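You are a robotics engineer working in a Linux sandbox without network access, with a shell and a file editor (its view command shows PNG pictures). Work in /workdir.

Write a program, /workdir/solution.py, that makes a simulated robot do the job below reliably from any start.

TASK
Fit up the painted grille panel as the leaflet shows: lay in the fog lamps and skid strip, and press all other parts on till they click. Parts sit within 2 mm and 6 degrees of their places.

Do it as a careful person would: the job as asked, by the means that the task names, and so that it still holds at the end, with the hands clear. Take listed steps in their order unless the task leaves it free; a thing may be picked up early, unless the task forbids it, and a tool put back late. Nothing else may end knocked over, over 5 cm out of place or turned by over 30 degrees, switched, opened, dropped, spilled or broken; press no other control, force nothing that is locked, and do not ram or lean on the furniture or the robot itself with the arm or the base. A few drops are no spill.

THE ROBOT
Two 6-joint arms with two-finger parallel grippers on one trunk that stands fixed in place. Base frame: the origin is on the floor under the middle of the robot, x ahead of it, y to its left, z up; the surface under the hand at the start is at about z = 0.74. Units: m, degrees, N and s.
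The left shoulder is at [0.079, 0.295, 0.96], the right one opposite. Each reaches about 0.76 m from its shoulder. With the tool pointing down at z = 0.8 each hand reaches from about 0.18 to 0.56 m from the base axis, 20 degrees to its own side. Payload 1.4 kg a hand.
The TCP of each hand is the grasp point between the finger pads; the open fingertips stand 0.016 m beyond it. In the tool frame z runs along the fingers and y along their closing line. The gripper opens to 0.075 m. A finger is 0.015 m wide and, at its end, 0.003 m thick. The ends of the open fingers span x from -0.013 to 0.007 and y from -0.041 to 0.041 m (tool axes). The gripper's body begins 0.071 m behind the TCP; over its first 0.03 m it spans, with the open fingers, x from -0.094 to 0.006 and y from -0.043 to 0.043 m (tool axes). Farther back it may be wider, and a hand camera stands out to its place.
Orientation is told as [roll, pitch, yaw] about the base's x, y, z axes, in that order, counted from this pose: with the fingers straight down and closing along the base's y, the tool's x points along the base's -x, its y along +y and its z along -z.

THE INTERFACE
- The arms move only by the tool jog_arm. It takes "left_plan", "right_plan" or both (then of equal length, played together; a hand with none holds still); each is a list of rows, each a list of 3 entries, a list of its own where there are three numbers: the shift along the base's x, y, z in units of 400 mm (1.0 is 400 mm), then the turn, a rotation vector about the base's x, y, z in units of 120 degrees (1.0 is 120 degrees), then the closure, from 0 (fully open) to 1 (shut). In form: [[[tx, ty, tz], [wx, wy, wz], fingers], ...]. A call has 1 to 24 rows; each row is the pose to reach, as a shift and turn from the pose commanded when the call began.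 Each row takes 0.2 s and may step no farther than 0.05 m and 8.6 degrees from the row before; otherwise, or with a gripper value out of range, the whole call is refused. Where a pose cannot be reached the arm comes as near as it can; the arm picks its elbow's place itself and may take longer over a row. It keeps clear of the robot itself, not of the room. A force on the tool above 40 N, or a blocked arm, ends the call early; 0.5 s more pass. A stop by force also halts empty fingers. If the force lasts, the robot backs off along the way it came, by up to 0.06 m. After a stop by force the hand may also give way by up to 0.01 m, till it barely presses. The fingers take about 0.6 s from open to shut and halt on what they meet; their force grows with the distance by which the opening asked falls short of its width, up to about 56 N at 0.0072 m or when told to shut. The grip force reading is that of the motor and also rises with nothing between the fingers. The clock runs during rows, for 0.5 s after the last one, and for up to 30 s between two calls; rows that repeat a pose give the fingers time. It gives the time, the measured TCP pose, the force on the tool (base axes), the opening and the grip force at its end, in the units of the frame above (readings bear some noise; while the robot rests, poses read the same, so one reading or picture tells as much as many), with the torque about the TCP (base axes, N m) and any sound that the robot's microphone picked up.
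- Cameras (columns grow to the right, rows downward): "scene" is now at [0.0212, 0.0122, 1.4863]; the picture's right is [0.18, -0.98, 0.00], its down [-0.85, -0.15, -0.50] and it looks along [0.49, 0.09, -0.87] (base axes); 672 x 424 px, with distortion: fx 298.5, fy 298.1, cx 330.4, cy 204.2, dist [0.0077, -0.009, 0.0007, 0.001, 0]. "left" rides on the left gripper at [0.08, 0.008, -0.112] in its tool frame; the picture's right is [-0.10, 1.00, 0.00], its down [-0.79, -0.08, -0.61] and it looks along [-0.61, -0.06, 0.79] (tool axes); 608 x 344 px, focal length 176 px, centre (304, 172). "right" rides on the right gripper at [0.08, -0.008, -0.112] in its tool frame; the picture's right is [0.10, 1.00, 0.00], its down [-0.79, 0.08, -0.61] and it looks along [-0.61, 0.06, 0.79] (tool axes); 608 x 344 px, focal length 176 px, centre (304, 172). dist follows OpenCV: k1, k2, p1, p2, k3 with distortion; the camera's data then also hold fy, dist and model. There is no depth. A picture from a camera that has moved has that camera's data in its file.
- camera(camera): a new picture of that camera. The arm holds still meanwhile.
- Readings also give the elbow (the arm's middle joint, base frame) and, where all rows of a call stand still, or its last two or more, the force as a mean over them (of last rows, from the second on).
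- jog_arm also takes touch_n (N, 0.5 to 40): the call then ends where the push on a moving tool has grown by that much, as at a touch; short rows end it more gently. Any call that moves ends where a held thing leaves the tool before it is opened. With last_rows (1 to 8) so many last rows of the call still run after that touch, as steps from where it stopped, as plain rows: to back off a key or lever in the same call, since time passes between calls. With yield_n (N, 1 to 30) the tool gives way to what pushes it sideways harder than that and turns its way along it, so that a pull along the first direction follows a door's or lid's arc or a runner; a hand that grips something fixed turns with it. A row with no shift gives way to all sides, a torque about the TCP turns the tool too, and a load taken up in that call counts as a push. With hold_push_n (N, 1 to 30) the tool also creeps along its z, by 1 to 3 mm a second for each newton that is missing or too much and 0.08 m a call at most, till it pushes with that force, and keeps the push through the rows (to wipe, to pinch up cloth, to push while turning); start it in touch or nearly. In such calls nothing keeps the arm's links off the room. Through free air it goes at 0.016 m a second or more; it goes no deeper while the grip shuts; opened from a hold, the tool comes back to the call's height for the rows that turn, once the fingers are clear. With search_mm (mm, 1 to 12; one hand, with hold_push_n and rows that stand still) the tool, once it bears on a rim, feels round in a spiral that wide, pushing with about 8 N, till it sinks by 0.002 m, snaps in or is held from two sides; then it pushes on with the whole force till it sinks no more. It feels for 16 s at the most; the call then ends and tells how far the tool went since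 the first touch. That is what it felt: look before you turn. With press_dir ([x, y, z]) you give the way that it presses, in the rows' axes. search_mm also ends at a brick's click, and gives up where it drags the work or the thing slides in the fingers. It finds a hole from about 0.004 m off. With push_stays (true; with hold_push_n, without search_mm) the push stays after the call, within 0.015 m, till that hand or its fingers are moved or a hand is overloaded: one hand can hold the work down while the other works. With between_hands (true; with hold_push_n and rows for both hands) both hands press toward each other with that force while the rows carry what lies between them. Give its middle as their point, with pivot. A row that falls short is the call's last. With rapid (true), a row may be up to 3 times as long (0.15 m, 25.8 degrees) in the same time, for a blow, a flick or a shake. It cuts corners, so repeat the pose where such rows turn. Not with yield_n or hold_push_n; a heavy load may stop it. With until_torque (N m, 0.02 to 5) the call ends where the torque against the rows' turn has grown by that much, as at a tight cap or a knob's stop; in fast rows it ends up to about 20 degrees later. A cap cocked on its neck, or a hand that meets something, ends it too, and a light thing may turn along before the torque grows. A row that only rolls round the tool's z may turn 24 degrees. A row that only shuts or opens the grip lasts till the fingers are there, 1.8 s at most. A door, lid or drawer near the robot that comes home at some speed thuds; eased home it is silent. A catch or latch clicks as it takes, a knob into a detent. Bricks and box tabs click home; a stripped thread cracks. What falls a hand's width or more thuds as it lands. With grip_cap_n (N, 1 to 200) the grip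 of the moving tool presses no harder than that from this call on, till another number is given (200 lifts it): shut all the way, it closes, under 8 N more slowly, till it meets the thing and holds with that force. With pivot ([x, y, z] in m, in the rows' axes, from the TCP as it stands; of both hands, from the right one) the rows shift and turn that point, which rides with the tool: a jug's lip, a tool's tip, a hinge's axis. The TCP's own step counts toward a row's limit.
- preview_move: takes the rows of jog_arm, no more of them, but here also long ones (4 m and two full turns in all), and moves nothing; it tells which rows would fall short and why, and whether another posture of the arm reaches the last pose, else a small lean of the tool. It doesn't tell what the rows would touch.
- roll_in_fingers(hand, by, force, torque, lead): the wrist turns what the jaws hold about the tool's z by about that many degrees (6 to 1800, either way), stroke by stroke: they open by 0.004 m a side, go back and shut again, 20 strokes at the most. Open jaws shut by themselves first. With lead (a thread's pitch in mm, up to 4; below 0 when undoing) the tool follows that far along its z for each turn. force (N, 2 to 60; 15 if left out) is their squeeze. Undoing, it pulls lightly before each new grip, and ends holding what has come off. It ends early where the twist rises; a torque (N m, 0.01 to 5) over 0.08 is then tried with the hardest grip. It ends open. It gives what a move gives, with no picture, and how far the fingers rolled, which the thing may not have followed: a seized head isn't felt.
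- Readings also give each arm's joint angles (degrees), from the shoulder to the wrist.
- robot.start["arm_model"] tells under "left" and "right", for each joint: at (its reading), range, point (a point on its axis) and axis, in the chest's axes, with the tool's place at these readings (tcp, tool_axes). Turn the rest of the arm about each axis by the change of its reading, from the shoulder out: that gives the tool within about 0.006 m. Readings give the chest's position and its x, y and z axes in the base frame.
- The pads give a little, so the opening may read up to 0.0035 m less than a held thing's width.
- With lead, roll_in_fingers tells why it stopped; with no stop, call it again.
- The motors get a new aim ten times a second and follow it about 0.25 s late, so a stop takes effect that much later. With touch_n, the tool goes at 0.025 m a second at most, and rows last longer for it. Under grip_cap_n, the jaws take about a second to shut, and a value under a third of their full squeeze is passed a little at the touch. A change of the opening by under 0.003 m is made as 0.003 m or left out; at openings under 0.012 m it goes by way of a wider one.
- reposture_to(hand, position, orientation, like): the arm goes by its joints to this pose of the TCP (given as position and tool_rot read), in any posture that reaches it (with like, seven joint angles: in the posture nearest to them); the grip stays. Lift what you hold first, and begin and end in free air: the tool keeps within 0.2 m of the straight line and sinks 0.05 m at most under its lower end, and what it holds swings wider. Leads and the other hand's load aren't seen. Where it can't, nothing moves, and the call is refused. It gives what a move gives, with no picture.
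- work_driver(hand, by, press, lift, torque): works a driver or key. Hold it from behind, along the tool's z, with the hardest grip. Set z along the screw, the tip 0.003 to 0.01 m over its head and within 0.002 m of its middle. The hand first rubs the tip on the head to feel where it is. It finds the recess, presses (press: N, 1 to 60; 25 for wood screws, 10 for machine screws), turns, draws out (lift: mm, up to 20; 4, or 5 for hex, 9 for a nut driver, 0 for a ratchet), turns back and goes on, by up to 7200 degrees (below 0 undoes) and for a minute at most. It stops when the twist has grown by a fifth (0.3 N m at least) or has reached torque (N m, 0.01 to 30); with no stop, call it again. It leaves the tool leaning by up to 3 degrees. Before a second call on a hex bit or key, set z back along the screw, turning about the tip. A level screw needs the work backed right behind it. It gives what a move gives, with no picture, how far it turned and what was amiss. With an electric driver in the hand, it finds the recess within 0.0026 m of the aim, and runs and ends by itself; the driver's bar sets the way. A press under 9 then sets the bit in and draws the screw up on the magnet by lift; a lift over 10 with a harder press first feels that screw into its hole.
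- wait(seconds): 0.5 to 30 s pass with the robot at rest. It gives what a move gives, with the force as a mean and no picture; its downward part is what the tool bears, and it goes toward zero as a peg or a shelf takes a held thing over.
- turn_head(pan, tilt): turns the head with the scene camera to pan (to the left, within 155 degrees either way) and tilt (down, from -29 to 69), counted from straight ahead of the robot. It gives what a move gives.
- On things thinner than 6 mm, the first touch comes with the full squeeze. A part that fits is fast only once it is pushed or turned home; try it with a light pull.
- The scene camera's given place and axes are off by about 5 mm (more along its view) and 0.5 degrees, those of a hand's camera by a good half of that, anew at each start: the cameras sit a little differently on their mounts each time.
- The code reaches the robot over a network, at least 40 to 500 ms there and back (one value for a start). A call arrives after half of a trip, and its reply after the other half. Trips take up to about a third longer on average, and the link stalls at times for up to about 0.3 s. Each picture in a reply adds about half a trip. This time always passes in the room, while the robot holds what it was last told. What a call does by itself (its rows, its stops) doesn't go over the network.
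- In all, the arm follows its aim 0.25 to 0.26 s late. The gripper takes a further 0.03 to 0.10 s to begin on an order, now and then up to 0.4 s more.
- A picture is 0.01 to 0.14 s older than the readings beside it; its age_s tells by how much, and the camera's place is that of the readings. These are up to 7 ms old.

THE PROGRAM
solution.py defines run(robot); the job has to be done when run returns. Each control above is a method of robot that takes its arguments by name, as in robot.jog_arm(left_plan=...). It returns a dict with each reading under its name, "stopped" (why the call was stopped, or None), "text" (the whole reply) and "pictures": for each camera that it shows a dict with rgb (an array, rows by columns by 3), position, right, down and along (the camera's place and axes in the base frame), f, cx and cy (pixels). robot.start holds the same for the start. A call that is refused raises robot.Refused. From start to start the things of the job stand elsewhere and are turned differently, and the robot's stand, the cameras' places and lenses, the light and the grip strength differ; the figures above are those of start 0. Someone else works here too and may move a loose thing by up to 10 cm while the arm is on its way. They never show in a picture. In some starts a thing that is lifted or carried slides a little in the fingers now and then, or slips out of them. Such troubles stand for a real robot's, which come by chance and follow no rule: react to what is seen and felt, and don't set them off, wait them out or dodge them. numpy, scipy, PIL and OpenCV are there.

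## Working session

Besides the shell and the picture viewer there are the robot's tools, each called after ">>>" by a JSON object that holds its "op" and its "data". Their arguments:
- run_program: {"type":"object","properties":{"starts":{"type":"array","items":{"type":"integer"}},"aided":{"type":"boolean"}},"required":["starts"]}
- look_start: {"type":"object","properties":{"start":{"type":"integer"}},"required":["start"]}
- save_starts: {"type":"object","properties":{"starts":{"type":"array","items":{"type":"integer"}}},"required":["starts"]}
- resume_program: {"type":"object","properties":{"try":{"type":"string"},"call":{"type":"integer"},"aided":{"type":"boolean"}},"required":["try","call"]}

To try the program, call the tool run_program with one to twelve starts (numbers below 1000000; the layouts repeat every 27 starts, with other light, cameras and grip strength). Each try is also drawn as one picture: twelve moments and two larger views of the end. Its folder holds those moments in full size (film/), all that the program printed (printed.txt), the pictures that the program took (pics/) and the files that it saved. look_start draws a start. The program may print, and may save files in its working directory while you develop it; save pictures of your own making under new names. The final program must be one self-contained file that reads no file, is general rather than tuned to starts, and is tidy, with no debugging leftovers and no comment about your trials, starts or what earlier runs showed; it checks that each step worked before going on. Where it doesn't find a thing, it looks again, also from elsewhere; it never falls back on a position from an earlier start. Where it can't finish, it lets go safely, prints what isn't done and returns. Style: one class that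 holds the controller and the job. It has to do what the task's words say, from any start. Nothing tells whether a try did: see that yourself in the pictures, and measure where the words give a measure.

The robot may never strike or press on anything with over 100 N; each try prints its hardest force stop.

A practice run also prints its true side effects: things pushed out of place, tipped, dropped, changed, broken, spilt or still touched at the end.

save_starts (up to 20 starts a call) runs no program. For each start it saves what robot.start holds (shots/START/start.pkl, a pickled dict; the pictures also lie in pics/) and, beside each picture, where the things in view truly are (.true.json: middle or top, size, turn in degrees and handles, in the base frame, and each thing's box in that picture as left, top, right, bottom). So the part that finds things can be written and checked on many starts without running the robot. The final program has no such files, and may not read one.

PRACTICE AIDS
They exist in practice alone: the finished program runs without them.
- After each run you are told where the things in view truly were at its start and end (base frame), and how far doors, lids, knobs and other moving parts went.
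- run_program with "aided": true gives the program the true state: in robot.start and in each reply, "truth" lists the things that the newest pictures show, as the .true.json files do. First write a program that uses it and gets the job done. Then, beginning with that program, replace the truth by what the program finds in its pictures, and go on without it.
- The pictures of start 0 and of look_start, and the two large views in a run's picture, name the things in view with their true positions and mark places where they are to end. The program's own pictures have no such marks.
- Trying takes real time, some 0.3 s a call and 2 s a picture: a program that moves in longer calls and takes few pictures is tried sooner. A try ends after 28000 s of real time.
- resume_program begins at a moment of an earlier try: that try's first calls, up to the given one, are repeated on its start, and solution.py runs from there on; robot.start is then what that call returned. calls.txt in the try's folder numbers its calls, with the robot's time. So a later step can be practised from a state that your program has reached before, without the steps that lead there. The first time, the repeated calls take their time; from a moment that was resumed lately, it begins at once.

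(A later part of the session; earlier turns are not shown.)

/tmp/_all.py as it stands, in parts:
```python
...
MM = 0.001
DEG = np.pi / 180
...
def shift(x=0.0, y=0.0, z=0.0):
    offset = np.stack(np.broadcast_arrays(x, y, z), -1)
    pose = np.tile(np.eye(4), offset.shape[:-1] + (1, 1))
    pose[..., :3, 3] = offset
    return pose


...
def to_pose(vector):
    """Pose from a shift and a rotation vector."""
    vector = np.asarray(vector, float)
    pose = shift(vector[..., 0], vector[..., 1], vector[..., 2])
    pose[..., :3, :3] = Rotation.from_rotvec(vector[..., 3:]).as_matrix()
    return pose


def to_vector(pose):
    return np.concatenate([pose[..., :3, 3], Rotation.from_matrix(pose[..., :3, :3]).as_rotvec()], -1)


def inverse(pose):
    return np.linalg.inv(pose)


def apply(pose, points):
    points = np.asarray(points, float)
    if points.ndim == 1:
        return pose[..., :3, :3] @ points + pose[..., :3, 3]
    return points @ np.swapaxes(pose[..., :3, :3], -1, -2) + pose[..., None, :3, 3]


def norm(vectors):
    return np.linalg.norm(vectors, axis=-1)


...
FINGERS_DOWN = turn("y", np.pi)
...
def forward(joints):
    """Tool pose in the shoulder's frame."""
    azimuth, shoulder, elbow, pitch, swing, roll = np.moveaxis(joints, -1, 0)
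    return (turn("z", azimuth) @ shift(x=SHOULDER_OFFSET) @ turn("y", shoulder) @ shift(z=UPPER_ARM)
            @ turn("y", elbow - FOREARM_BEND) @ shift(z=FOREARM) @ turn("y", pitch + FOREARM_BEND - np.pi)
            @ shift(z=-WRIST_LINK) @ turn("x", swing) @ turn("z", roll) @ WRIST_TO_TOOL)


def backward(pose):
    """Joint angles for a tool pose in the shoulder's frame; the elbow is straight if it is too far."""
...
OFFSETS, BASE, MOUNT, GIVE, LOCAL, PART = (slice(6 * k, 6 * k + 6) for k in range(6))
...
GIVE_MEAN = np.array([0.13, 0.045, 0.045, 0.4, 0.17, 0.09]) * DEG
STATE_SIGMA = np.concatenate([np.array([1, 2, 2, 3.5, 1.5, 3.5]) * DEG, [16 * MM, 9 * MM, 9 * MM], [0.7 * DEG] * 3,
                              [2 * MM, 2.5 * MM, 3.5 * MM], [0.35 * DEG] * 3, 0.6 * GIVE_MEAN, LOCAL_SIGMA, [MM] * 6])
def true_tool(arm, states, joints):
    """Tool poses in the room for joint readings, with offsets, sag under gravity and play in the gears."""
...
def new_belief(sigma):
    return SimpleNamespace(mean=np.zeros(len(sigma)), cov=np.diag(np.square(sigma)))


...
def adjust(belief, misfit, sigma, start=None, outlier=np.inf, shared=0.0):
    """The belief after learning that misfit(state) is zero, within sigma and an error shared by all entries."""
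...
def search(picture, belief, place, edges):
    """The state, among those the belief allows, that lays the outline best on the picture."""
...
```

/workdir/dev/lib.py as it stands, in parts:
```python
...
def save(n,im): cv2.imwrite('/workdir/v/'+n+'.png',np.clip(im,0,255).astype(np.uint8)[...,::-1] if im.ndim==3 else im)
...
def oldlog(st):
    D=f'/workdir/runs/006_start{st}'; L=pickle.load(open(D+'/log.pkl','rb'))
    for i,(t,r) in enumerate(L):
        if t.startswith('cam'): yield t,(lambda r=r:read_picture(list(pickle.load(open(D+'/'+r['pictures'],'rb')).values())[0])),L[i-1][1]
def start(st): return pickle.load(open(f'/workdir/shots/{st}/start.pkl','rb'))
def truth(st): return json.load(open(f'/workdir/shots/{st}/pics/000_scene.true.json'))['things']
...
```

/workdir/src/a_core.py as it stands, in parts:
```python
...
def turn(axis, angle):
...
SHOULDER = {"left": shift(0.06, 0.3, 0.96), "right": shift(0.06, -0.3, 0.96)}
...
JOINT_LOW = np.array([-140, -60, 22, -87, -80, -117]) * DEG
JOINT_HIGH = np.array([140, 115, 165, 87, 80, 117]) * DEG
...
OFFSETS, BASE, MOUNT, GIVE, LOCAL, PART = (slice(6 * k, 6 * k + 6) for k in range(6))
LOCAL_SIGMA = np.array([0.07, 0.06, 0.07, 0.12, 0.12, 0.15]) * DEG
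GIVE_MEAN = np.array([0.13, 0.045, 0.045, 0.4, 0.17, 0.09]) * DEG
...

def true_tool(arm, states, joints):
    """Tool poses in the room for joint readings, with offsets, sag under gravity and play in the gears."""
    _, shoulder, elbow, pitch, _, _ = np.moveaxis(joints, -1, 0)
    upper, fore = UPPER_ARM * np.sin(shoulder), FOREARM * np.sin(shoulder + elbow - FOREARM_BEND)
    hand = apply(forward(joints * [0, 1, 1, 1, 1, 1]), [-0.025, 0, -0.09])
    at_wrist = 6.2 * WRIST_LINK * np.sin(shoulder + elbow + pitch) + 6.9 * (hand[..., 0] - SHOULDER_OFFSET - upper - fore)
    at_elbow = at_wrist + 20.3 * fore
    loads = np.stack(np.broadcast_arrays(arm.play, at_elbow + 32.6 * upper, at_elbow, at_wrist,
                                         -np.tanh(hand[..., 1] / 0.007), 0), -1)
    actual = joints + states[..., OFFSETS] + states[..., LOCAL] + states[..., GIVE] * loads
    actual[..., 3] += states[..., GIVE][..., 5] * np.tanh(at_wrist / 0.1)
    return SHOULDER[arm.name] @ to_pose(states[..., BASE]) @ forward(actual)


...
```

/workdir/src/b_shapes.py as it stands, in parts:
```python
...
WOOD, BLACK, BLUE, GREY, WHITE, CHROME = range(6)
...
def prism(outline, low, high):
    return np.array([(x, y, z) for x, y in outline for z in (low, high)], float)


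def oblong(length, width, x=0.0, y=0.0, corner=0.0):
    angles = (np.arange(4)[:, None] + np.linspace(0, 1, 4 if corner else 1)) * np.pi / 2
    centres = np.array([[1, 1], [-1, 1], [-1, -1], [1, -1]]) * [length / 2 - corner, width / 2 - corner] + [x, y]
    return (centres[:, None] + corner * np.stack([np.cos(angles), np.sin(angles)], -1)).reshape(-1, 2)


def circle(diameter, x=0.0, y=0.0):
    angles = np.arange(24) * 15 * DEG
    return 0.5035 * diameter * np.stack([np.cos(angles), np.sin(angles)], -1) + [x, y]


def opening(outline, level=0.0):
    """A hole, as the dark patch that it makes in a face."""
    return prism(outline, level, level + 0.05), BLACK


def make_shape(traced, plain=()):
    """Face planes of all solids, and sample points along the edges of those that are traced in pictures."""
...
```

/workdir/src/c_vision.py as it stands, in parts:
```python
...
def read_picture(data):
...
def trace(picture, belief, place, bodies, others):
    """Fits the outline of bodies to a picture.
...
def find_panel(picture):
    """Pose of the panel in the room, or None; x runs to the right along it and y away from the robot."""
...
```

```bash
cd /workdir/dev && cat > /tmp/b.py <<'E'
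import sys; sys.path.insert(0,'/workdir/dev')
from lib import *
O=pickle.load(open('/workdir/dev/meas.pkl','rb'))
U=np.array([MM,MM,MM,DEG,DEG,DEG])
for k in O:
    arm,R=O[k]; R=[x for x in R[:32] if x['share']>.9]; q=np.array([x['q'] for x in R]); arm.play=np.array([x['play'] for x in R]); T=np.array([x['T'] for x in R])
    def model(s,mode):
        z=s[:36].copy(); e=s[36:]
        if mode=='post': return true_tool(arm,z,q)
        if mode=='pre': z[BASE]=0; return true_tool(arm,z,backward(to_pose(s[BASE])@forward(q)))
        if mode=='pre+posttilt': z[6:9]=0; return true_tool(arm,z,backward(shift(*s[6:9])@forward(q)))
        if mode=='both': z[6:9]=e[:3]; return true_tool(arm,z,backward(shift(*s[6:9])@forward(q)))
        if mode=='both+gain': z[6:9]=e[:3]; Q=backward(shift(*s[6:9])@forward(q)); return true_tool(arm,z,Q+(Q-np.radians([0,40,70,50,0,0]))*e[3:9])
    for mode in('post','pre','pre+posttilt','both','both+gain'):
        b=new_belief([*STATE_SIGMA,*[4*MM]*3,*[.01]*6]); b.mean[GIVE]=GIVE_MEAN
        res=lambda s:to_vector(inverse(T)@model(s,mode)@to_pose(s[MOUNT]*.3))
        st=np.r_[arm.belief.mean,np.zeros(9)]
        for it in range(4): f=adjust(b,lambda S:np.array([(res(s)/U/[.4,.4,.4,.1,.1,.1]).ravel() for s in S]),1,st); st=f.mean
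        print(k,mode,np.sqrt((res(st)**2).mean(0))/U,'|',st[BASE]/U,st[36:39]*1e3, st[39:]*100 if 'gain' in mode else st[GIVE]/DEG)
E
python3 /tmp/b.py
```

```text
(0, 'left') post [1.05 0.81 0.39 0.09 0.11 0.07] | [14.93 -2.58 -8.38 -0.08 -0.51 -0.18] [0. 0. 0.] [ 0.12  0.06 -0.03  0.28  0.12  0.13]
(0, 'left') pre [0.99 0.98 0.42 0.11 0.11 0.07] | [15.37 -2.36 -4.68 -0.1  -0.58 -0.19] [0. 0. 0.] [0.12 0.01 0.06 0.21 0.1  0.04]
(0, 'left') pre+posttilt [0.98 0.98 0.42 0.11 0.12 0.07] | [15.3  -2.27 -4.73 -0.12 -0.6  -0.19] [0. 0. 0.] [0.12 0.01 0.06 0.22 0.1  0.04]
(0, 'left') both [0.3  0.8  0.35 0.09 0.1  0.07] | [11.42  0.06 -5.16 -0.05 -0.48 -0.21] [ 5.09 -2.39  0.48] [0.11 0.04 0.03 0.2  0.13 0.11]
(0, 'left') both+gain [0.27 0.8  0.32 0.08 0.1  0.07] | [11.78 -0.07 -5.84 -0.06 -0.51 -0.19] [ 5.08 -2.51  0.66] [ 0.11  0.09 -0.22 -0.37 -0.6   0.02]
(0, 'right') post [0.55 0.47 0.33 0.08 0.09 0.1 ] | [ 3.54 -1.12 -2.66 -0.25 -0.04 -0.09] [0. 0. 0.] [0.06 0.04 0.04 0.3  0.15 0.07]
(0, 'right') pre [0.55 0.47 0.33 0.08 0.09 0.1 ] | [ 3.46 -1.1  -2.73 -0.25 -0.05 -0.09] [0. 0. 0.] [0.06 0.04 0.04 0.3  0.15 0.07]
(0, 'right') pre+posttilt [0.55 0.47 0.33 0.08 0.09 0.1 ] | [ 3.44 -1.07 -2.72 -0.25 -0.04 -0.09] [0. 0. 0.] [0.06 0.04 0.04 0.3  0.14 0.07]
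(0, 'right') both [0.55 0.47 0.33 0.08 0.09 0.1 ] | [ 1.32 -1.09 -2.47 -0.25 -0.04 -0.09] [ 2.2   0.01 -0.18] [0.06 0.04 0.04 0.3  0.15 0.07]
(0, 'right') both+gain [0.53 0.48 0.31 0.07 0.1  0.09] | [ 2.   -1.   -2.02 -0.25 -0.08 -0.07] [ 1.24 -0.3  -0.29] [-0.15  0.28  0.22  0.26 -0.26 -0.02]
(1, 'left') post [1.49 0.98 0.64 0.12 0.15 0.23] | [ 23.53   7.75 -20.31  -0.24  -0.62  -0.18] [0. 0. 0.] [ 0.14  0.08 -0.01  0.84  0.14 -0.01]
(1, 'left') pre [1.14 0.9  0.56 0.12 0.14 0.24] | [ 25.17   6.54 -16.39  -0.12  -0.68  -0.19] [0. 0. 0.] [ 0.13  0.08 -0.01  0.7   0.16  0.02]
(1, 'left') pre+posttilt [1.15 0.9  0.56 0.12 0.14 0.24] | [ 25.03   6.74 -16.63  -0.11  -0.65  -0.18] [0. 0. 0.] [ 0.12  0.08 -0.01  0.7   0.16  0.02]
(1, 'left') both [0.99 0.96 0.54 0.11 0.13 0.25] | [ 25.59   5.08 -12.26  -0.1   -0.65  -0.19] [-0.49  1.74 -4.21] [0.13 0.06 0.   0.63 0.14 0.03]
(1, 'left') both+gain [0.85 0.9  0.49 0.1  0.11 0.24] | [23.58  6.31 -8.03  0.09 -0.61 -0.29] [-0.29  2.04 -2.5 ] [-0.81  0.97  1.1   2.05 -0.41 -0.09]
(1, 'right') post [0.39 0.38 0.33 0.11 0.08 0.07] | [-4.9   7.95 -4.37 -0.13 -1.39 -0.26] [0. 0. 0.] [0.09 0.06 0.03 0.41 0.17 0.07]
(1, 'right') pre [0.37 0.37 0.34 0.11 0.08 0.07] | [-4.75  7.87 -4.43 -0.09 -1.38 -0.26] [0. 0. 0.] [0.09 0.06 0.03 0.4  0.17 0.08]
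(1, 'right') pre+posttilt [0.38 0.38 0.34 0.11 0.08 0.07] | [-5.03  7.86 -4.28 -0.11 -1.36 -0.26] [0. 0. 0.] [0.09 0.06 0.03 0.42 0.17 0.06]
(1, 'right') both [0.38 0.38 0.33 0.11 0.08 0.07] | [-3.98  6.01 -3.7  -0.11 -1.37 -0.26] [-1.03  1.87 -0.6 ] [0.09 0.06 0.03 0.42 0.17 0.06]
(1, 'right') both+gain [0.34 0.38 0.32 0.1  0.07 0.07] | [-3.59  6.48 -3.28 -0.1  -1.41 -0.27] [-0.87  1.65 -0.86] [ 0.17  0.31 -0.2  -0.31 -0.83  0.02]
(7, 'left') post [0.37 0.88 0.38 0.11 0.1  0.08] | [ 19.46   5.29 -10.89   0.27  -0.8   -0.12] [0. 0. 0.] [ 0.17  0.05 -0.    0.22  0.18  0.18]
(7, 'left') pre [0.43 0.52 0.33 0.12 0.09 0.08] | [20.67  5.15 -8.19  0.3  -0.89 -0.14] [0. 0. 0.] [0.16 0.04 0.02 0.25 0.18 0.14]
(7, 'left') pre+posttilt [0.44 0.52 0.32 0.11 0.09 0.08] | [20.65  5.27 -8.45  0.31 -0.87 -0.14] [0. 0. 0.] [0.16 0.04 0.02 0.23 0.18 0.13]
(7, 'left') both [0.5  0.45 0.31 0.12 0.09 0.08] | [19.21  2.42 -6.49  0.29 -0.89 -0.15] [ 1.42  2.87 -2.02] [0.16 0.03 0.02 0.23 0.18 0.13]
(7, 'left') both+gain [0.49 0.45 0.31 0.11 0.09 0.07] | [19.2   2.27 -6.18  0.28 -0.91 -0.12] [ 1.82  2.75 -1.53] [ 0.25  0.17 -0.17  0.13  0.13  0.02]
(7, 'right') post [0.53 0.49 0.39 0.1  0.08 0.12] | [-16.11   9.96  -4.29  -0.21  -0.79  -0.28] [0. 0. 0.] [0.1  0.04 0.04 0.24 0.13 0.07]
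(7, 'right') pre [0.53 0.49 0.39 0.1  0.08 0.11] | [-15.83   9.5   -4.17  -0.16  -0.81  -0.26] [0. 0. 0.] [0.1  0.04 0.04 0.25 0.12 0.07]
(7, 'right') pre+posttilt [0.53 0.49 0.39 0.1  0.08 0.11] | [-16.06   9.51  -3.94  -0.18  -0.81  -0.27] [0. 0. 0.] [0.1  0.04 0.04 0.25 0.13 0.06]
(7, 'right') both [0.53 0.49 0.39 0.1  0.08 0.11] | [-13.53   8.75  -3.86  -0.19  -0.8   -0.27] [-2.56  0.83 -0.13] [0.1  0.04 0.04 0.25 0.13 0.06]
(7, 'right') both+gain [0.5  0.48 0.38 0.09 0.08 0.11] | [-13.67   7.8   -3.48  -0.18  -0.82  -0.26] [-2.66  1.71 -0.46] [-0.15 -0.03 -0.05 -0.11 -0.74 -0.07]
```

```bash
cd /workdir/src
python3 - <<'E'
s=open('a_core.py').read()
s=s.replace('''def true_tool(arm, states, joints):
    """Tool poses in the room for joint readings, with offsets, sag under gravity and play in the gears."""''','''def true_joints(arm, states, joints):
    """Joint angles for their readings, with offsets, sag under gravity and play in the gears."""''')
s=s.replace('''    return SHOULDER[arm.name] @ to_pose(states[..., BASE]) @ forward(actual)
''','''    return actual


def true_tool(arm, states, joints):
    return SHOULDER[arm.name] @ to_pose(states[..., BASE]) @ forward(true_joints(arm, states, joints))


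def joints_for(arm, poses):
    """The joint readings at which the tool truly has these poses in the room."""
    joints = wanted = backward(inverse(SHOULDER[arm.name] @ to_pose(arm.belief.mean[BASE])) @ poses)
    for _ in range(2):
        joints = joints + wanted - true_joints(arm, arm.belief.mean, joints)
    return joints
''')
s=s.replace("LOCAL_SIGMA = np.array([0.07, 0.06, 0.07, 0.12, 0.12, 0.15])","LOCAL_SIGMA = np.array([0.09, 0.07, 0.09, 0.17, 0.15, 0.2])")
open('a_core.py','w').write(s)
E
cat >> b_shapes.py <<'E'


def round_solid(*levels):
    """A turned body from (diameter, height) pairs."""
    return np.array([(x, y, z) for diameter, z in levels for x, y in circle(diameter)])


def make_ring():
    points = round_solid((57, 0), (57, 17.5), (43, 17.5), (43, 14), (48.5, 0)).reshape(5, -1, 3)
    return make_shape([(points[:, [k - 1, k]].reshape(-1, 3), BLACK) for k in range(points.shape[1])])


def make_slat(length):
    return make_shape([(np.vstack([prism(oblong(length, 11), 12, 12.5), prism(oblong(length - 3, 8), 13, 14)]), CHROME)],
                      [(prism(oblong(length - 0.1, 10.9), 0, 12), WOOD)])


def make_kind(name, shape, seats, width, sunk, stub, length=0, clips=(0,), tilt=0):
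    """A kind of part. Its origin is the middle of its underside, and x runs along it.

    seats: the places of its origin on the panel; width: across the jaws; sunk: how much of it the fingers must
    leave free; stub: how far it goes in; length: none for round parts; clips: where along x it is pressed;
    tilt: how it lies on the table.
    """
    return SimpleNamespace(name=name, shape=shape, seats=[shift(*np.multiply(seat, MM)) for seat in seats],
                           width=width * MM, sunk=sunk * MM, stub=stub * MM, length=length * MM,
                           clips=np.multiply(clips, MM), tilt=tilt * DEG, height=shape.corners[:, 2].max(),
                           turns=turn("z", np.arange(0, 360, 180 if length else 15) * DEG))


RIVET_PLACES = (-120, -40, 40, 120)
SLATS = [make_kind(name + " chrome slat", make_slat(162 + 26 * k), [(0, 28 * k - 6, -2)], 12, 4, 7, 162 + 26 * k,
                   (-59 - 13 * k, 59 + 13 * k)) for k, name in enumerate(["shortest", "short", "long", "longest"])]
FOG_LAMP = make_kind("fog lamp", make_shape([(prism(circle(47.6), 0, 32), BLACK)], [(round_solid((42, 32), (24, 36)), GREY)]),
                     [(-186, 6, -18), (186, 6, -18)], 47.6, 18, 18, clips=())
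LAMP_RING = make_kind("lamp ring", make_ring(), [(-186, 6, 0), (186, 6, 0)], 57, 3, 14)
RUNNING_LAMP = make_kind("running lamp", make_shape(
    [(prism(oblong(61, 9), 0, 8), BLACK), (prism(oblong(72, 16, corner=5), 8, 17), BLACK),
     (prism(oblong(69, 13, corner=4), 17, 19), WHITE)]), [(-188, 72, -8), (188, 72, -8)], 16, 8, 8, 72)
SENSOR = make_kind("parking sensor", make_shape(
    [(prism(circle(16.5), 0, 10), BLACK), (round_solid((22, 10), (22, 19), (19, 21)), BLUE)]),
    [(-124, -30, -10), (124, -30, -10)], 22, 10, 10)
TOWING_COVER = make_kind("towing eye cover", make_shape(
    [(prism(circle(21.5), 0, 7), BLACK), (round_solid((31, 7), (31, 15), (28, 17)), BLUE)]), [(60, -44, -7)], 31, 7, 7)
FRONT_CAMERA = make_kind("front camera", make_shape(
    [(prism(oblong(19.4, 15.4), 0, 13), BLACK), (prism(oblong(26, 22, corner=2), 13, 24), CHROME)],
    [(prism(circle(13), 24, 27), CHROME)]), [(0, -44, -13)], 26, 13, 13, 26, tilt=90)
RADAR_COVER = make_kind("radar cover", make_shape(
    [(prism(oblong(35.4, 15.4), 0, 8), BLACK), (prism(oblong(46, 24, corner=3), 8, 17), BLACK)]),
    [(-60, -44, -8)], 24, 8, 8, 46)
SKID_STRIP = make_kind("skid strip", make_shape(
    [(prism(oblong(300, 24), 0, 12), GREY)] + [opening(circle(7.5, x), 12) for x in RIVET_PLACES]),
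    [(0, -82, -3)], 24, 3, 3, 300, clips=())
RIVET = make_kind("push rivet", make_shape([(prism(circle(6.5), 0, 18), BLACK), (prism(circle(16), 18, 28), BLACK)]),
                  [(x, -82, -9) for x in RIVET_PLACES], 16, 18, 18, tilt=75)
LEAFLET = [*SLATS[::-1], FOG_LAMP, LAMP_RING, RUNNING_LAMP, SENSOR, TOWING_COVER, FRONT_CAMERA, RADAR_COVER,
           SKID_STRIP, RIVET]
BLOCK = make_kind("block", make_shape([opening(circle(7.5, x, y), 22) for x in (-22, 22) for y in (-22, 22)],
                                      [(prism(oblong(90, 90), 0, 22), WOOD)]), [], 90, 0, 0, 90)
E
cd ../dev; cat > /tmp/a.py <<'E'
import sys; sys.path.insert(0,'/workdir/dev')
from lib import *
P={}
for st in range(27):
    s=start(st); P[st]=find_panel(read_picture(s['pictures']['scene']))
    T=truth(st)
    print(st,None if P[st] is None else P[st][:2,3],[(t['name'][:9],t['centre'][:2],t['yaw']) for t in T if t['centre'][0]<.245 and abs(t['centre'][1])<.45])
E
python3 /tmp/a.py; ls ../runs/005_start0; sed -n 1,40p e2.py | grep -n -A12 -i prev
```

```text
0 [0.48 0.1 ] [('running l', [0.235, 0.173], 96.0)]
1 [ 0.45 -0.13] [('long chro', [0.212, -0.122], -94.0), ('short chr', [0.232, -0.239], -95.0)]
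2 [0.47 0.  ] [('shortest ', [0.239, 0.069], -90.0)]
3 [0.54 0.02] []
4 [ 0.49 -0.02] []
5 [ 0.54 -0.02] []
6 [ 0.49 -0.05] []
7 [0.46 0.  ] [('parking s', [0.242, -0.101], -69.0)]
8 [0.46 0.04] [('longest c', [0.229, 0.141], -91.0), ('short chr', [0.23, -0.089], -89.0)]
9 [0.58 0.01] []
10 [ 0.47 -0.04] [('long chro', [0.209, -0.386], -98.0), ('towing ey', [0.243, 0.0], 137.0)]
11 [0.52 0.18] []
12 [0.42 0.08] [('longest c', [0.194, 0.277], -83.0), ('long chro', [0.18, 0.02], -89.0), ('short chr', [0.238, -0.065], -84.0)]
13 [ 0.48 -0.  ] []
14 [0.49 0.01] [('running l', [0.237, 0.371], -98.0)]
15 [ 0.45 -0.04] [('longest c', [0.216, 0.063], 103.0), ('running l', [0.233, 0.314], 43.0)]
16 [ 0.44 -0.01] [('short chr', [0.21, -0.119], -88.0)]
17 [0.49 0.06] []
18 [0.42 0.09] [('fog lamp', [0.205, 0.388], 7.0), ('longest c', [0.205, 0.218], -85.0), ('short chr', [0.181, 0.012], 101.0), ('front cam', [0.2, -0.141], 110.0)]
19 [ 0.46 -0.09] [('longest c', [0.242, 0.027], -94.0), ('short chr', [0.234, -0.229], -92.0)]
20 [0.51 0.  ] []
21 [0.47 0.06] [('short chr', [0.231, 0.102], -88.0)]
22 [ 0.58 -0.08] []
23 [0.49 0.03] []
24 [0.5  0.14] []
25 [ 0.48 -0.14] [('parking s', [0.21, -0.352], 68.0)]
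26 [ 0.51 -0.07] []
calls.txt
film.png
prev.pkl
printed.txt
solution.py
37:                r=robot.preview_move(left_plan=[[list((p-b.cp[h])/.4),list(np.degrees(logR(R@b.cR[h].T))/120),0]])
38-                out.append((p,R,q,r['text']))
39:            pickle.dump(out,open('prev.pkl','wb'))
40-        b.move(h,[0.12,0.55*sg,1.0],rpy2R([0,0,70*sg]))
```

```bash
cd /workdir/dev; cat > /tmp/a.py <<'E'
import sys; sys.path.insert(0,'/workdir/dev')
from lib import *
P=pickle.load(open('/workdir/runs/005_start0/prev.pkl','rb'))+pickle.load(open('/workdir/runs/005_start1/prev.pkl','rb'))
print(len(P)); seen=set()
import re
from collections import Counter
print(Counter(re.sub(r'-?[\d.]+','#',t)[:420] for p,R,q,t in P).most_common(5))
rows=[]
for p,R,q,t in P:
    if tuple(p) in seen: continue
    seen.add(tuple(p)); T=shift(*p); T[:3,:3]=R; ok='every row is in reach' in t
    b=apply(T,[-.044,0,-.08])
    if .17<b[0]<.26 and p[1]<.42: rows.append((b[0],ok,(b*1e3).round(),(p*1e3).round(),Rotation.from_matrix(R@FINGERS_DOWN[:3,:3]).as_euler('xyz',degrees=True).round()))
for r in sorted(rows,key=lambda r:r[0])[::2]: print(*r[1:])
E
python3 /tmp/a.py
```

```text
240
[('every row is in reach', 144), ("left hand would fall short: row # (row #: the arm would meet the robot's body; short by # m and # degrees; no clear posture reaches the last pose from here)", 60), ("left hand would fall short: row # (row #: the arm would meet the robot's body; short by # m and # degrees; no clear posture reaches the last pose from here; it does with the tool turned by [#, #, #] degrees about the base axes)", 33), ("left hand would fall short: row # (row #: the arm would meet the robot's body; short by # m and # degrees; another posture of the arm reaches the last pose)", 3)]
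False [170.  43. 863.] [150.  28. 775.] [  1. -13.  41.]
False [173.  -9. 913.] [155.   1. 824.] [ -8. -18. -64.]
False [175. 130. 848.] [217. 177. 782.] [   5.   15. -125.]
False [176.  26. 841.] [175.  42. 751.] [  9. -23. -29.]
False [182. 189. 921.] [195. 187. 831.] [  8. -34. -63.]
False [185. 280. 881.] [183. 342. 814.] [  4.  14. -83.]
False [185.  60. 836.] [203.  57. 746.] [  8. -38. -48.]
False [187. 283. 840.] [203. 338. 769.] [  7.   9. -96.]
False [189. 407. 849.] [188. 416. 758.] [  6. -27. -19.]
False [191. 305. 894.] [202. 291. 804.] [  5. -39. -77.]
False [198. 155. 890.] [169. 135. 806.] [-8. -8. 14.]
False [199. 348. 885.] [207. 276. 829.] [  8.  23. 105.]
False [203. 131. 844.] [152. 161. 775.] [ -8.  11. -41.]
False [205. 318. 838.] [216. 332. 749.] [ -9. -37.  96.]
False [208. 363. 910.] [198. 363. 819.] [  7. -30.  94.]
False [208. 340. 838.] [226. 409. 781.] [  -5.   22. -110.]
False [211. 443. 822.] [252. 396. 755.] [ -1.  14. 129.]
False [213. 162. 885.] [199. 164. 795.] [ -6. -22. -46.]
True [215. 116. 912.] [213. 121. 821.] [  3. -29.  23.]
False [218. 279. 885.] [165. 282. 811.] [6. 6. 5.]
False [219. 160. 862.] [178. 123. 790.] [ 9.  8. 55.]
False [220. 179. 902.] [213. 181. 811.] [  4. -25.  25.]
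True [223. 176. 917.] [236. 185. 827.] [  9. -23. -95.]
False [224. 123. 895.] [202. 145. 809.] [ -3. -10. -54.]
False [226. 268. 837.] [184. 332. 786.] [ -4.  27. -61.]
False [226. 237. 858.] [194. 206. 779.] [ 2.  1. 48.]
False [227. 110. 862.] [203. 107. 774.] [  4. -14.  20.]
False [229. 108. 831.] [255. 172. 771.] [   1.   21. -111.]
True [231. 391. 879.] [234. 394. 788.] [ -3. -31.  96.]
False [233. 179. 860.] [212. 186. 771.] [  9. -18.  16.]
False [234. 105. 854.] [183.  66. 789.] [-1. 16. 37.]
True [235. 399. 811.] [277. 337. 759.] [ -3.  26. 121.]
True [236. 197. 869.] [247. 188. 779.] [  6. -36. -71.]
True [236.  87. 905.] [229.  64. 817.] [ -4. -14.  58.]
True [241.  67. 852.] [238.  75. 761.] [  0. -24. -69.]
True [242. 211. 914.] [243. 248. 830.] [  -6.   -5. -105.]
True [243. 351. 897.] [246. 359. 806.] [ -2. -34.  93.]
True [245.  85. 898.] [213. 107. 816.] [ -6.  -4. -47.]
False [246. 320. 930.] [206. 305. 849.] [-3. -1. 15.]
True [246. 228. 862.] [225. 197. 779.] [-7. -5. 42.]
True [250. 161. 833.] [193. 118. 775.] [-8. 21. 28.]
True [251. 103. 899.] [266. 134. 814.] [  -6.   -7. -129.]
False [252. 207. 853.] [232. 198. 764.] [  6. -16.  49.]
True [253.  79. 860.] [222.  99. 777.] [  1.  -5. -31.]
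True [253. 393. 888.] [212. 395. 806.] [ -3.  -3. -10.]
True [254. 425. 845.] [244. 397. 759.] [  7. -12.  92.]
True [255. 329. 870.] [271. 292. 788.] [  5.  -3. 123.]
True [256.  96. 824.] [219. 131. 749.] [ -1.   6. -46.]
True [257. 419. 844.] [262. 419. 753.] [  3. -30. -71.]
True [259. 411. 907.] [270. 407. 816.] [ -7. -25. 102.]
True [259. 312. 841.] [285. 381. 787.] [  -1.   25. -111.]
```

```bash
cd /workdir; cat src/a_core.py > solution.py; cat >> solution.py <<'E'
import pickle
def run(robot):
    s=robot.start; rng=np.random.default_rng(int(s['left_position'][0]*1e4)); out=[]
    for h,sg in(('left',1),('right',-1)):
        C=shift(*s[h+'_position']); C[:3,:3]=Rotation.from_euler('xyz',s[h+'_tool_rot'],degrees=True).as_matrix(); C=C@FINGERS_DOWN; n=0
        while n<150:
            T=shift(np.linspace(.33,.1,24),sg*rng.uniform(-.1,.62),rng.choice([.757,.757,.757,.8,.85]))@turn('x',0)@turn('z',rng.uniform(-170,170)*DEG)@turn('x',rng.choice([0,1])*rng.uniform(-35,35)*DEG)@turn('y',rng.uniform(-42,35)*DEG)@FINGERS_DOWN
            q=backward(inverse(SHOULDER[h])@T)[:18]
            if (q<JOINT_LOW).any() or (q>JOINT_HIGH).any(): continue
            rows=[[list((t-C)[:3,3]/.4),list(to_vector(t@inverse(C))[3:]/DEG/120),0] for t in T]
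            try: out.append((h,T,robot.preview_move(**{h+'_plan':rows})['text']))
            except Exception as e: print(e)
            n+=1
    pickle.dump(out,open('prev.pkl','wb'))
E
```

```text
(no output)
```

>>> {"op": "run_program", "data": {"starts": [12], "aided": true}}

```text
start 12: the program ran to its end; ended at 19 s after 300 calls; force stops 0; side effects: none; picture: runs/007_start12/film.png
truly, at the start (base frame, m): fog lamp middle [0.574, 0.31, 0.758], turned 47.0 degrees; fog lamp middle [0.209, 0.452, 0.758], turned 142.0 degrees; skid strip middle [0.369, -0.372, 0.746], turned 6.0 degrees; longest chrome slat middle [0.194, 0.277, 0.747], turned -83.0 degrees; long chrome slat middle [0.18, 0.02, 0.747], turned -89.0 degrees; short chrome slat middle [0.238, -0.065, 0.747], turned -84.0 degrees; shortest chrome slat middle [0.291, 0.147, 0.747], turned -78.0 degrees; lamp ring middle [0.385, 0.408, 0.749], turned 113.0 degrees; lamp ring middle [0.572, 0.544, 0.749], turned -141.0 degrees; running lamp middle [0.633, 0.479, 0.749], turned -162.0 degrees; running lamp middle [0.267, 0.32, 0.749], turned 120.0 degrees; parking sensor middle [0.447, -0.452, 0.75], turned 43.0 degrees; parking sensor middle [0.551, -0.221, 0.75], turned -57.0 degrees; radar cover middle [0.472, -0.292, 0.748], turned 19.0 degrees; front camera middle [0.394, -0.283, 0.751], turned -46.0 degrees; towing eye cover middle [0.369, -0.163, 0.748], turned -145.0 degrees
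truly, at the end (base frame, m): fog lamp middle [0.574, 0.31, 0.758], turned 47.0 degrees; fog lamp middle [0.209, 0.452, 0.758], turned 142.0 degrees; skid strip middle [0.369, -0.372, 0.746], turned 6.0 degrees; longest chrome slat middle [0.194, 0.277, 0.747], turned -83.0 degrees; long chrome slat middle [0.18, 0.02, 0.747], turned -89.0 degrees; short chrome slat middle [0.238, -0.065, 0.747], turned -84.0 degrees; shortest chrome slat middle [0.291, 0.147, 0.747], turned -78.0 degrees; lamp ring middle [0.385, 0.408, 0.749], turned 113.0 degrees; lamp ring middle [0.572, 0.544, 0.749], turned -141.0 degrees; running lamp middle [0.633, 0.479, 0.749], turned -162.0 degrees; running lamp middle [0.267, 0.32, 0.749], turned 120.0 degrees; parking sensor middle [0.447, -0.452, 0.75], turned 43.0 degrees; parking sensor middle [0.551, -0.221, 0.75], turned -57.0 degrees; radar cover middle [0.472, -0.292, 0.748], turned 19.0 degrees; front camera middle [0.394, -0.283, 0.751], turned -46.0 degrees; towing eye cover middle [0.369, -0.163, 0.748], turned -145.0 degrees
```

```bash
cd /workdir/dev; cat > /tmp/a.py <<'E'
import sys,re; sys.path.insert(0,'/workdir/dev')
from lib import *
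P=pickle.load(open('/workdir/runs/007_start12/prev.pkl','rb'))
print(P[0][2][:400]); print(P[1][2][:400])
R=[]
for h,T,t in P:
    m=re.search(r'rows? (\d+)',t); k=int(m.group(1))-1 if m else 23
    if m and 'body' not in t: continue
    sg=[1,1 if h=='left' else -1,1]
    R.append([bool(m),*(T[k,:3,3]*sg*1e3),*(apply(T[k],[-.044,0,-.08])*sg*1e3),*(apply(T[k],[-.044,0,-.166])*sg*1e3),*(apply(T[k],[.08,0,-.112])*sg*1e3),k])
R=np.array(R); np.save('/tmp/R.npy',R)
print(len(R),'hit tcp body wrist cam')
S=R[(R[:,3]<760)&(R[:,5]<380)]
print(S[np.argsort(S[:,4])][::3].round().astype(int))
S=R[(R[:,5]>=380)]
print(S[np.argsort(S[:,5])][::4].round().astype(int))
E
python3 /tmp/a.py
```

```text
left hand would fall short: row 12, 13, 14, 15, 16, 17, 18, 19, 20, 21, 22, 23, 24 (row 12: the arm would meet the robot's body; short by 0.006 m and 0.0 degrees; no clear posture reaches the last pose from here)
left hand would fall short: row 3, 4, 5, 6, 7, 8, 9, 10, 11, 12, 13, 14, 15, 16, 17, 18, 19, 20, 21, 22, 23, 24 (row 3: the arm would meet the robot's body; short by 0.008 m and 0.0 degrees; no clear posture reaches the last pose from here)
290 hit tcp body wrist cam
[[   1  280   53  757  212   32  814  182   18  894  313   53  891    5]
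 [   1  290  -21  757  216  -41  806  176  -52  882  306  -17  894    4]
 [   1  280  -52  757  219 -106  799  184 -137  871  283  -49  895    5]
 [   1  280  136  757  221   95  814  202   61  890  329  106  882    5]
 [   1  250  -67  757  222  -37  839  237    3  914  345   -2  832    8]
 [   1  220   -9  757  223  -23  847  216    6  928  193  101  835   11]
 [   1  200  294  757  225  268  841  253  287  920  239  395  841   13]
 [   1  270  -71  757  225  -75  836  217  -55  920  327   -2  862    6]
 [   1  210  258  757  227  334  805  236  375  879  207  244  894   12]
 [   1  200  -55  757  228   19  801  226   72  869  141  -33  880   13]
 [   1  180  192  757  230  150  821  242  122  901  123  184  882   15]
 [   1  230  115  757  231  117  848  244  158  923  266  235  814   10]
 [   1  240   15  757  232   11  848  263   24  927  349   59  829    9]
 [   1  180   42  757  232   75  824  250   86  908  137   14  885   15]
 [   1  180  300  757  233  262  821  246  234  901  123  287  882   15]
 [   1  260  105  757  235   47  823  226   26  906  279  149  886    7]
 [   1  210  287  757  235  341  827  242  356  911  186  236  883   12]
 [   1  170  348  757  235  334  819  266  342  899  143  396  883   16]
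 [   1  190   87  757  237   31  812  284   16  882  248  146  867   14]
 [   1  240  -91  757  237  -97  848  252  -65  926  291   16  826    9]
 [   1  160  -25  757  238   -1  798  284   13  869  157  -26  895   17]
 [   1  190  419  757  238  360  807  264  329  883  178  433  893   14]
 [   1  180  112  757  239  157  809  269  181  887  162   98  893   15]
 [   1  210  324  757  240  249  800  257  205  872  208  329  895   12]
 [   1  250  -45  757  240  -76  842  252  -68  927  305   34  855    8]
 [   1  190  146  757  242   96  813  283   84  888  217  202  880   14]
 [   1  190   27  757  243   68  819  264   84  901  158    2  889   14]
 [   1  200  -27  757  245   -8  834  246   10  918  121   -7  868   13]
 [   1  190  135  757  248  155  825  283  138  901  187   49  864   14]
 [   1  210  201  757  256  225  832  273  280  896  175  322  813   12]
 [   1  230  302  757  280  319  832  288  349  912  162  360  862   10]
 [   1  250  197  757  288  165  833  283  138  915  164  176  862    8]
 [   1  250  291  757  292  282  838  290  262  921  171  244  860    8]
 [   1  310  -48  757  300  -69  845  250  -89  913  180  -67  799    2]
 [   1  290  117  757  306  113  847  279  119  928  181  140  838    4]]
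[[   1  220  323  800  227  380  870  229  396  955  213  265  925   11]
 [   1  260  328  757  277  392  820  260  432  894  175  330  865    7]
 [   1  280  361  757  296  404  836  275  423  917  185  343  855    5]
 [   1  160  411  757  218  409  828  234  409  912  102  413  882   17]
 [   1  210  382  757  237  421  835  238  423  921  166  320  872   12]
 [   1  150  406  800  204  425  871  218  430  956   94  387  924   18]
 [   1  230  422  850  181  441  925  152  420 1003  231  326  948   10]
 [   1  240  412  757  218  455  834  218  460  920  278  349  873    9]
 [   1  240  398  757  212  474  800  210  524  870  285  413  886    9]
 [   1  190  492  757  191  490  848  216  454  923  262  389  813   14]
 [   1  190  463  800  179  500  883  142  500  961  102  397  883   14]
 [   1  220  439  800  202  502  863  194  527  945  232  398  931   11]
 [   0  100  512  850   93  514  941   49  529 1013  -22  551  900   23]
 [   1  140  467  850  155  521  922  134  549 1001   50  455  953   19]
 [   0  100  530  757  174  522  810  211  516  887   76  527  893   23]
 [   1  290  488  757  274  531  836  226  543  907  178  447  825    4]
 [   0  100  576  757  103  545  843   65  526  918  -20  575  825   23]
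 [   1  130  514  757  158  555  834  189  552  914  171  430  858   20]
 [   0  100  556  757  169  559  817  199  560  898   64  555  890   23]
 [   0  100  547  757   71  575  839   74  572  925  162  488  865   23]
 [   0  100  519  757  125  588  811  138  622  889   91  495  892   23]
 [   0  100  587  757  159  594  827  181  579  908   59  530  875   23]
 [   0  100  589  850  109  607  939   98  586 1022   50  494  936   23]
 [   0  100  587  757   98  610  845  121  597  927  171  505  841   23]
 [   0  100  593  757   92  644  832   90  652  918  111  525  876   23]]
```

```bash
cd /workdir/dev; cat > /tmp/a.py <<'E'
import sys,re; sys.path.insert(0,'/workdir/dev')
from lib import *
from scipy.optimize import least_squares
P=pickle.load(open('/workdir/runs/007_start12/prev.pkl','rb'))
B=[]
for h,T,t in P:
    m=re.search(r'\(row (\d+).*?body; short by ([\d.]+) m and ([\d.]+)',t)
    if m and int(m.group(1))>1 and float(m.group(2))<.0105: B.append(shift(float(m.group(2)))@T[int(m.group(1))-1])
B=np.array(B); print(len(B))
def f(p,n,full=False):
    S=p[4:].reshape(n,3); c=apply(B,np.c_[S[:,0],np.zeros(n),S[:,1]]*MM)*1e3
    d=np.stack([c[...,0]-p[0],abs(c[...,1])-p[1],np.maximum(p[2]-c[...,2],c[...,2]-p[3])],-1)
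    d=norm(np.maximum(d,0))+np.minimum(d.max(-1),0)-S[:,2]
    return d if full else np.r_[d.min(1),(p-p0)*.01]
for S in([-44,-80,85,80,-112,30],[-44,-80,85,80,-112,30,-44,-130,60],[-44,-80,85,80,-112,30,-44,-130,60,0,0,20]):
  for z1 in(800,840):
    p0=np.array([150,430,700,z1]+S,float); n=len(S)//3
    r=least_squares(f,p0,args=(n,),loss='soft_l1',f_scale=2); print(r.x.round(),np.percentile(f(r.x,n)[:len(B)],[0,5,25,75,95,100]),np.bincount(f(r.x,n,True).argmin(1)))
E
python3 /tmp/a.py
```

```text
200
[ 186.  448.  700.  871.  -41.  -55.   51.   80. -122.   -0.] [-30.95 -14.16  -4.57   3.56  12.01  42.87] [171  29]
[ 186.  448.  700.  871.  -41.  -55.   51.   80. -122.   -0.] [-30.95 -14.16  -4.57   3.56  12.01  42.87] [171  29]
[ 185.  448.  700.  871.  -40.  -55.   51.   80. -122.    0.  -36. -117.   28.] [-31.   -13.92  -4.58   3.57  11.94  42.88] [170  29   1]
[ 186.  448.  700.  871.  -40.  -55.   51.   80. -122.   -0.  -34. -121.   27.] [-31.   -13.93  -4.59   3.57  11.93  42.85] [170  29   1]
[ 169.  436.  700.  861.  -40.  -56.   68.   77. -127.   18.  -46. -121.   35.  -28.  -29.   47.] [-36.42 -13.21  -4.63   3.42  10.88  45.04] [151  29   1  19]
[ 184.  447.  700.  870.  -41.  -55.   53.   80. -123.    2.  -36. -118.   29.  -18.  -10.   11.] [-31.57 -13.94  -4.53   3.59  12.07  43.12] [169  29   1   1]
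```

View /workdir/shots/12/pics/000_scene.png

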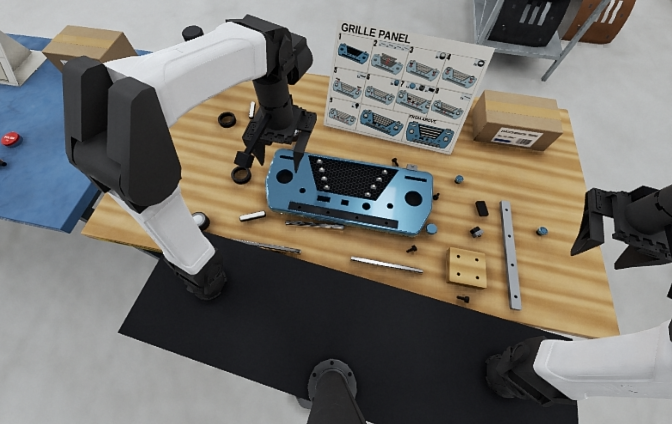

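```bash
cd /workdir/dev; cat > /tmp/b.py <<'E'
exec(open('/tmp/a.py').read().split('def f(')[0])
pic=list(oldlog(0))[1][1]()
for z in(.86,.88,.893,.9):
    for uv in([122,295],[547,298]):
        d=pic.pose[:3,:3]@np.r_[(uv-pic.middle)/pic.focal,1]; print(z,(pic.pose[:3,3]+d*(z-pic.pose[2,3])/d[2])*1e3,end=' ')
    print()
g=np.array([(a,b,c) for a in np.linspace(0,1,7) for b in np.linspace(-1,1,7) for c in np.linspace(0,1,4) if (a in(0,1))+(abs(b)==1)+(c in(0,1))>=2])
def f(p,full=False):
    X,Y,Z0,Z1,x0,x1,y,z0,z1,r,cr,cz0,sx,sz,sr=p
    def D(pts):
        c=apply(B,pts*MM)*1e3; d=np.stack([c[...,0]-X,abs(c[...,1])-Y,np.maximum(Z0-c[...,2],c[...,2]-Z1)],-1)
        return (norm(np.maximum(d,0))+np.minimum(d.max(-1),0)).min(1)
    d=np.c_[D(g*[x1-x0,y,z1-z0]+[x0,0,z0])-r,D(np.array([[-44,0,z] for z in np.linspace(cz0,-170,8)]))-cr,D(np.array([[sx,0,sz]]))-sr]
    return d if full else np.r_[d.min(1),(p-p0)*np.r_[1,[.03]*14]]
for z0 in(700,800,830,860):
    p0=np.array([155,450,z0,890,-94,6,43,-100,-70,25,50,-110,85,-120,35.])
    r=least_squares(f,p0,loss='soft_l1',f_scale=2); print(r.x.round(),np.percentile(f(r.x)[:len(B)],[0,5,25,75,95,100]),np.bincount(f(r.x,True).argmin(1)))
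E
python3 /tmp/b.py
```

```text
200
0.86 [167.17 428.3  860.  ] 0.86 [ 161.13 -444.85  860.  ] 
0.88 [162.55 414.63 880.  ] 0.88 [ 156.7  -430.64  880.  ] 
0.893 [159.55 405.74 893.  ] 0.893 [ 153.83 -421.41  893.  ] 
0.9 [157.93 400.96 900.  ] 0.9 [ 152.28 -416.44  900.  ] Traceback (most recent call last):
  File "/tmp/b.py", line 17, in <module>
    r=least_squares(f,p0,loss='soft_l1',f_scale=2); print(r.x.round(),np.percentile(f(r.x)[:len(B)],[0,5,25,75,95,100]),np.bincount(f(r.x,True).argmin(1)))
    return func(*args, **kwargs)
    vector_fun = VectorFunction(
        fun_wrapped,
    ...<6 lines>...
        workers=workers
    )
    self._update_fun()
    ~~~~~~~~~~~~~~~~^^
    self.f = self.fun_wrapped(xp_copy(self.x))
             ~~~~~~~~~~~~~~~~^^^^^^^^^^^^^^^^^
    return np.atleast_1d(self.fun(x))
                         ~~~~~~~~^^^
    return self.f(x, *self.args, **self.kwargs)
           ~~~~~~^^^^^^^^^^^^^^^^^^^^^^^^^^^^^^
  File "/tmp/b.py", line 13, in f
    d=np.c_[D(g*[x1-x0,y,z1-z0]+[x0,0,z0])-r,D(np.array([[-44,0,z] for z in np.linspace(cz0,-170,8)]))-cr,D(np.array([[sx,0,sz]]))-sr]
              ~^~~~~~~~~~~~~~~~
ValueError: operands could not be broadcast together with shapes (0,) (3,) 
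```

```bash
cd /workdir/dev; sed -i 's/(abs(b)==1)/int(abs(b)==1)/' /tmp/b.py; python3 /tmp/b.py | tail -4
```

```text
[ 173.  444.  700.  883.  -86.    1.   53.  -75.  -35.   -1.    9. -110.   72. -142.   13.] [-27.61  -8.48  -2.32   2.68  15.67  58.74] [168   1  31]
[ 179.  450.  792.  876.  -84.    2.   50.  -77.  -25.   -4.    8. -102.   76. -133.    7.] [-27.3   -7.51  -2.29   2.2    9.99  55.95] [168   2  30]
[ 183.  453.  801.  870.  -84.    1.   48.  -75.  -17.   -5.    6.  -99.   80. -124.    3.] [-27.87  -7.04  -2.45   2.35   6.91  54.02] [167   3  30]
[ 179.  462.  803.  864.  -87.    5.   52.  -80.   -9.   -6.   12. -154.   81. -121.    6.] [-23.45  -7.53  -2.62   2.56   7.12  55.02] [166   4  30]
```

```bash
cd /workdir; cat src/a_core.py > solution.py; cat >> solution.py <<'E'
import pickle,re
def run(robot):
    s=robot.jog_arm(left_plan=[[[0,0,0],[0,0,0],.66]]*4,right_plan=[[[0,0,0],[0,0,0],.66]]*4); out=[]
    for h,sg in(('left',1),('right',-1)):
        C=shift(*s[h+'_position']); C[:3,:3]=Rotation.from_euler('xyz',s[h+'_tool_rot'],degrees=True).as_matrix(); C=C@FINGERS_DOWN
        for y,yaw in((0.05,-90),(0.05,-70),(0.3,-90),(0.3,90)):
          for lean in(0,15,30):
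            line=[]
            for pitch in(-48,-35,-20,0,20,35):
                T=shift(np.linspace(.30,.12,24),sg*y,.745)@turn('y',lean*DEG)@turn('z',sg*yaw*DEG)@turn('y',pitch*DEG)@FINGERS_DOWN@shift(z=-.017)
                rows=[[list((t-C)[:3,3]/.4),list(to_vector(t@inverse(C))[3:]/DEG/120),.66] for t in T]
                t=robot.preview_move(**{h+'_plan':rows})['text']; out.append((h,T,t))
                m=re.search(r'\(row (\d+).*?body; short by ([\d.]+) m and ([\d.]+)',t)
                line.append(round(1e3*(np.linspace(.30,.12,24)[int(m.group(1))-1]+float(m.group(2)))) if m else None)
            print(h[0],y,yaw,lean,*line)
    pickle.dump(out,open('prev.pkl','wb'))
E
```

```text
(no output)
```

>>> {"op": "run_program", "data": {"starts": [12], "aided": true}}

```text
start 12: the program ran to its end; ended at 11 s after 145 calls; force stops 0; side effects: none; picture: runs/008_start12/film.png
truly, at the start (base frame, m): fog lamp middle [0.574, 0.31, 0.758], turned 47.0 degrees; fog lamp middle [0.209, 0.452, 0.758], turned 142.0 degrees; skid strip middle [0.369, -0.372, 0.746], turned 6.0 degrees; longest chrome slat middle [0.194, 0.277, 0.747], turned -83.0 degrees; long chrome slat middle [0.18, 0.02, 0.747], turned -89.0 degrees; short chrome slat middle [0.238, -0.065, 0.747], turned -84.0 degrees; shortest chrome slat middle [0.291, 0.147, 0.747], turned -78.0 degrees; lamp ring middle [0.385, 0.408, 0.749], turned 113.0 degrees; lamp ring middle [0.572, 0.544, 0.749], turned -141.0 degrees; running lamp middle [0.633, 0.479, 0.749], turned -162.0 degrees; running lamp middle [0.267, 0.32, 0.749], turned 120.0 degrees; parking sensor middle [0.447, -0.452, 0.75], turned 43.0 degrees; parking sensor middle [0.551, -0.221, 0.75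], turned -57.0 degrees; radar cover middle [0.472, -0.292, 0.748], turned 19.0 degrees; front camera middle [0.394, -0.283, 0.751], turned -46.0 degrees; towing eye cover middle [0.369, -0.163, 0.748], turned -145.0 degrees
truly, at the end (base frame, m): fog lamp middle [0.574, 0.31, 0.758], turned 47.0 degrees; fog lamp middle [0.209, 0.452, 0.758], turned 142.0 degrees; skid strip middle [0.369, -0.372, 0.746], turned 6.0 degrees; longest chrome slat middle [0.194, 0.277, 0.747], turned -83.0 degrees; long chrome slat middle [0.18, 0.02, 0.747], turned -89.0 degrees; short chrome slat middle [0.238, -0.065, 0.747], turned -84.0 degrees; shortest chrome slat middle [0.291, 0.147, 0.747], turned -78.0 degrees; lamp ring middle [0.385, 0.408, 0.749], turned 113.0 degrees; lamp ring middle [0.572, 0.544, 0.749], turned -141.0 degrees; running lamp middle [0.633, 0.479, 0.749], turned -162.0 degrees; running lamp middle [0.267, 0.32, 0.749], turned 120.0 degrees; parking sensor middle [0.447, -0.452, 0.75], turned 43.0 degrees; parking sensor middle [0.551, -0.221, 0.75], turned -57.0 degrees; radar cover middle [0.472, -0.292, 0.748], turned 19.0 degrees; front camera middle [0.394, -0.283, 0.751], turned -46.0 degrees; towing eye cover middle [0.369, -0.163, 0.748], turned -145.0 degrees
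l 0.05 -90 0 205 204 208 208 208 205
l 0.05 -90 15 191 188 185 184 193 None
l 0.05 -90 30 176 171 168 167 None None
l 0.05 -70 0 224 222 213 202 194 None
l 0.05 -70 15 214 204 193 182 175 None
l 0.05 -70 30 204 184 173 167 None None
l 0.3 -90 0 None None 208 208 208 205
l 0.3 -90 15 None 188 185 184 193 196
l 0.3 -90 30 None 171 168 167 180 187
l 0.3 90 0 None None 208 208 208 207
l 0.3 90 15 None 188 185 184 191 192
l 0.3 90 30 None 171 168 166 180 181
r 0.05 -90 0 205 204 208 208 208 205
r 0.05 -90 15 191 188 185 184 193 None
r 0.05 -90 30 177 172 168 167 None None
r 0.05 -70 0 224 222 213 202 194 None
r 0.05 -70 15 214 204 194 183 176 None
r 0.05 -70 30 205 186 173 167 None None
r 0.3 -90 0 None None 208 208 208 205
r 0.3 -90 15 None 188 185 184 193 196
r 0.3 -90 30 180 172 168 167 180 187
r 0.3 90 0 None None 208 208 208 207
r 0.3 90 15 None 188 186 184 192 192
r 0.3 90 30 None 172 168 167 180 181
```

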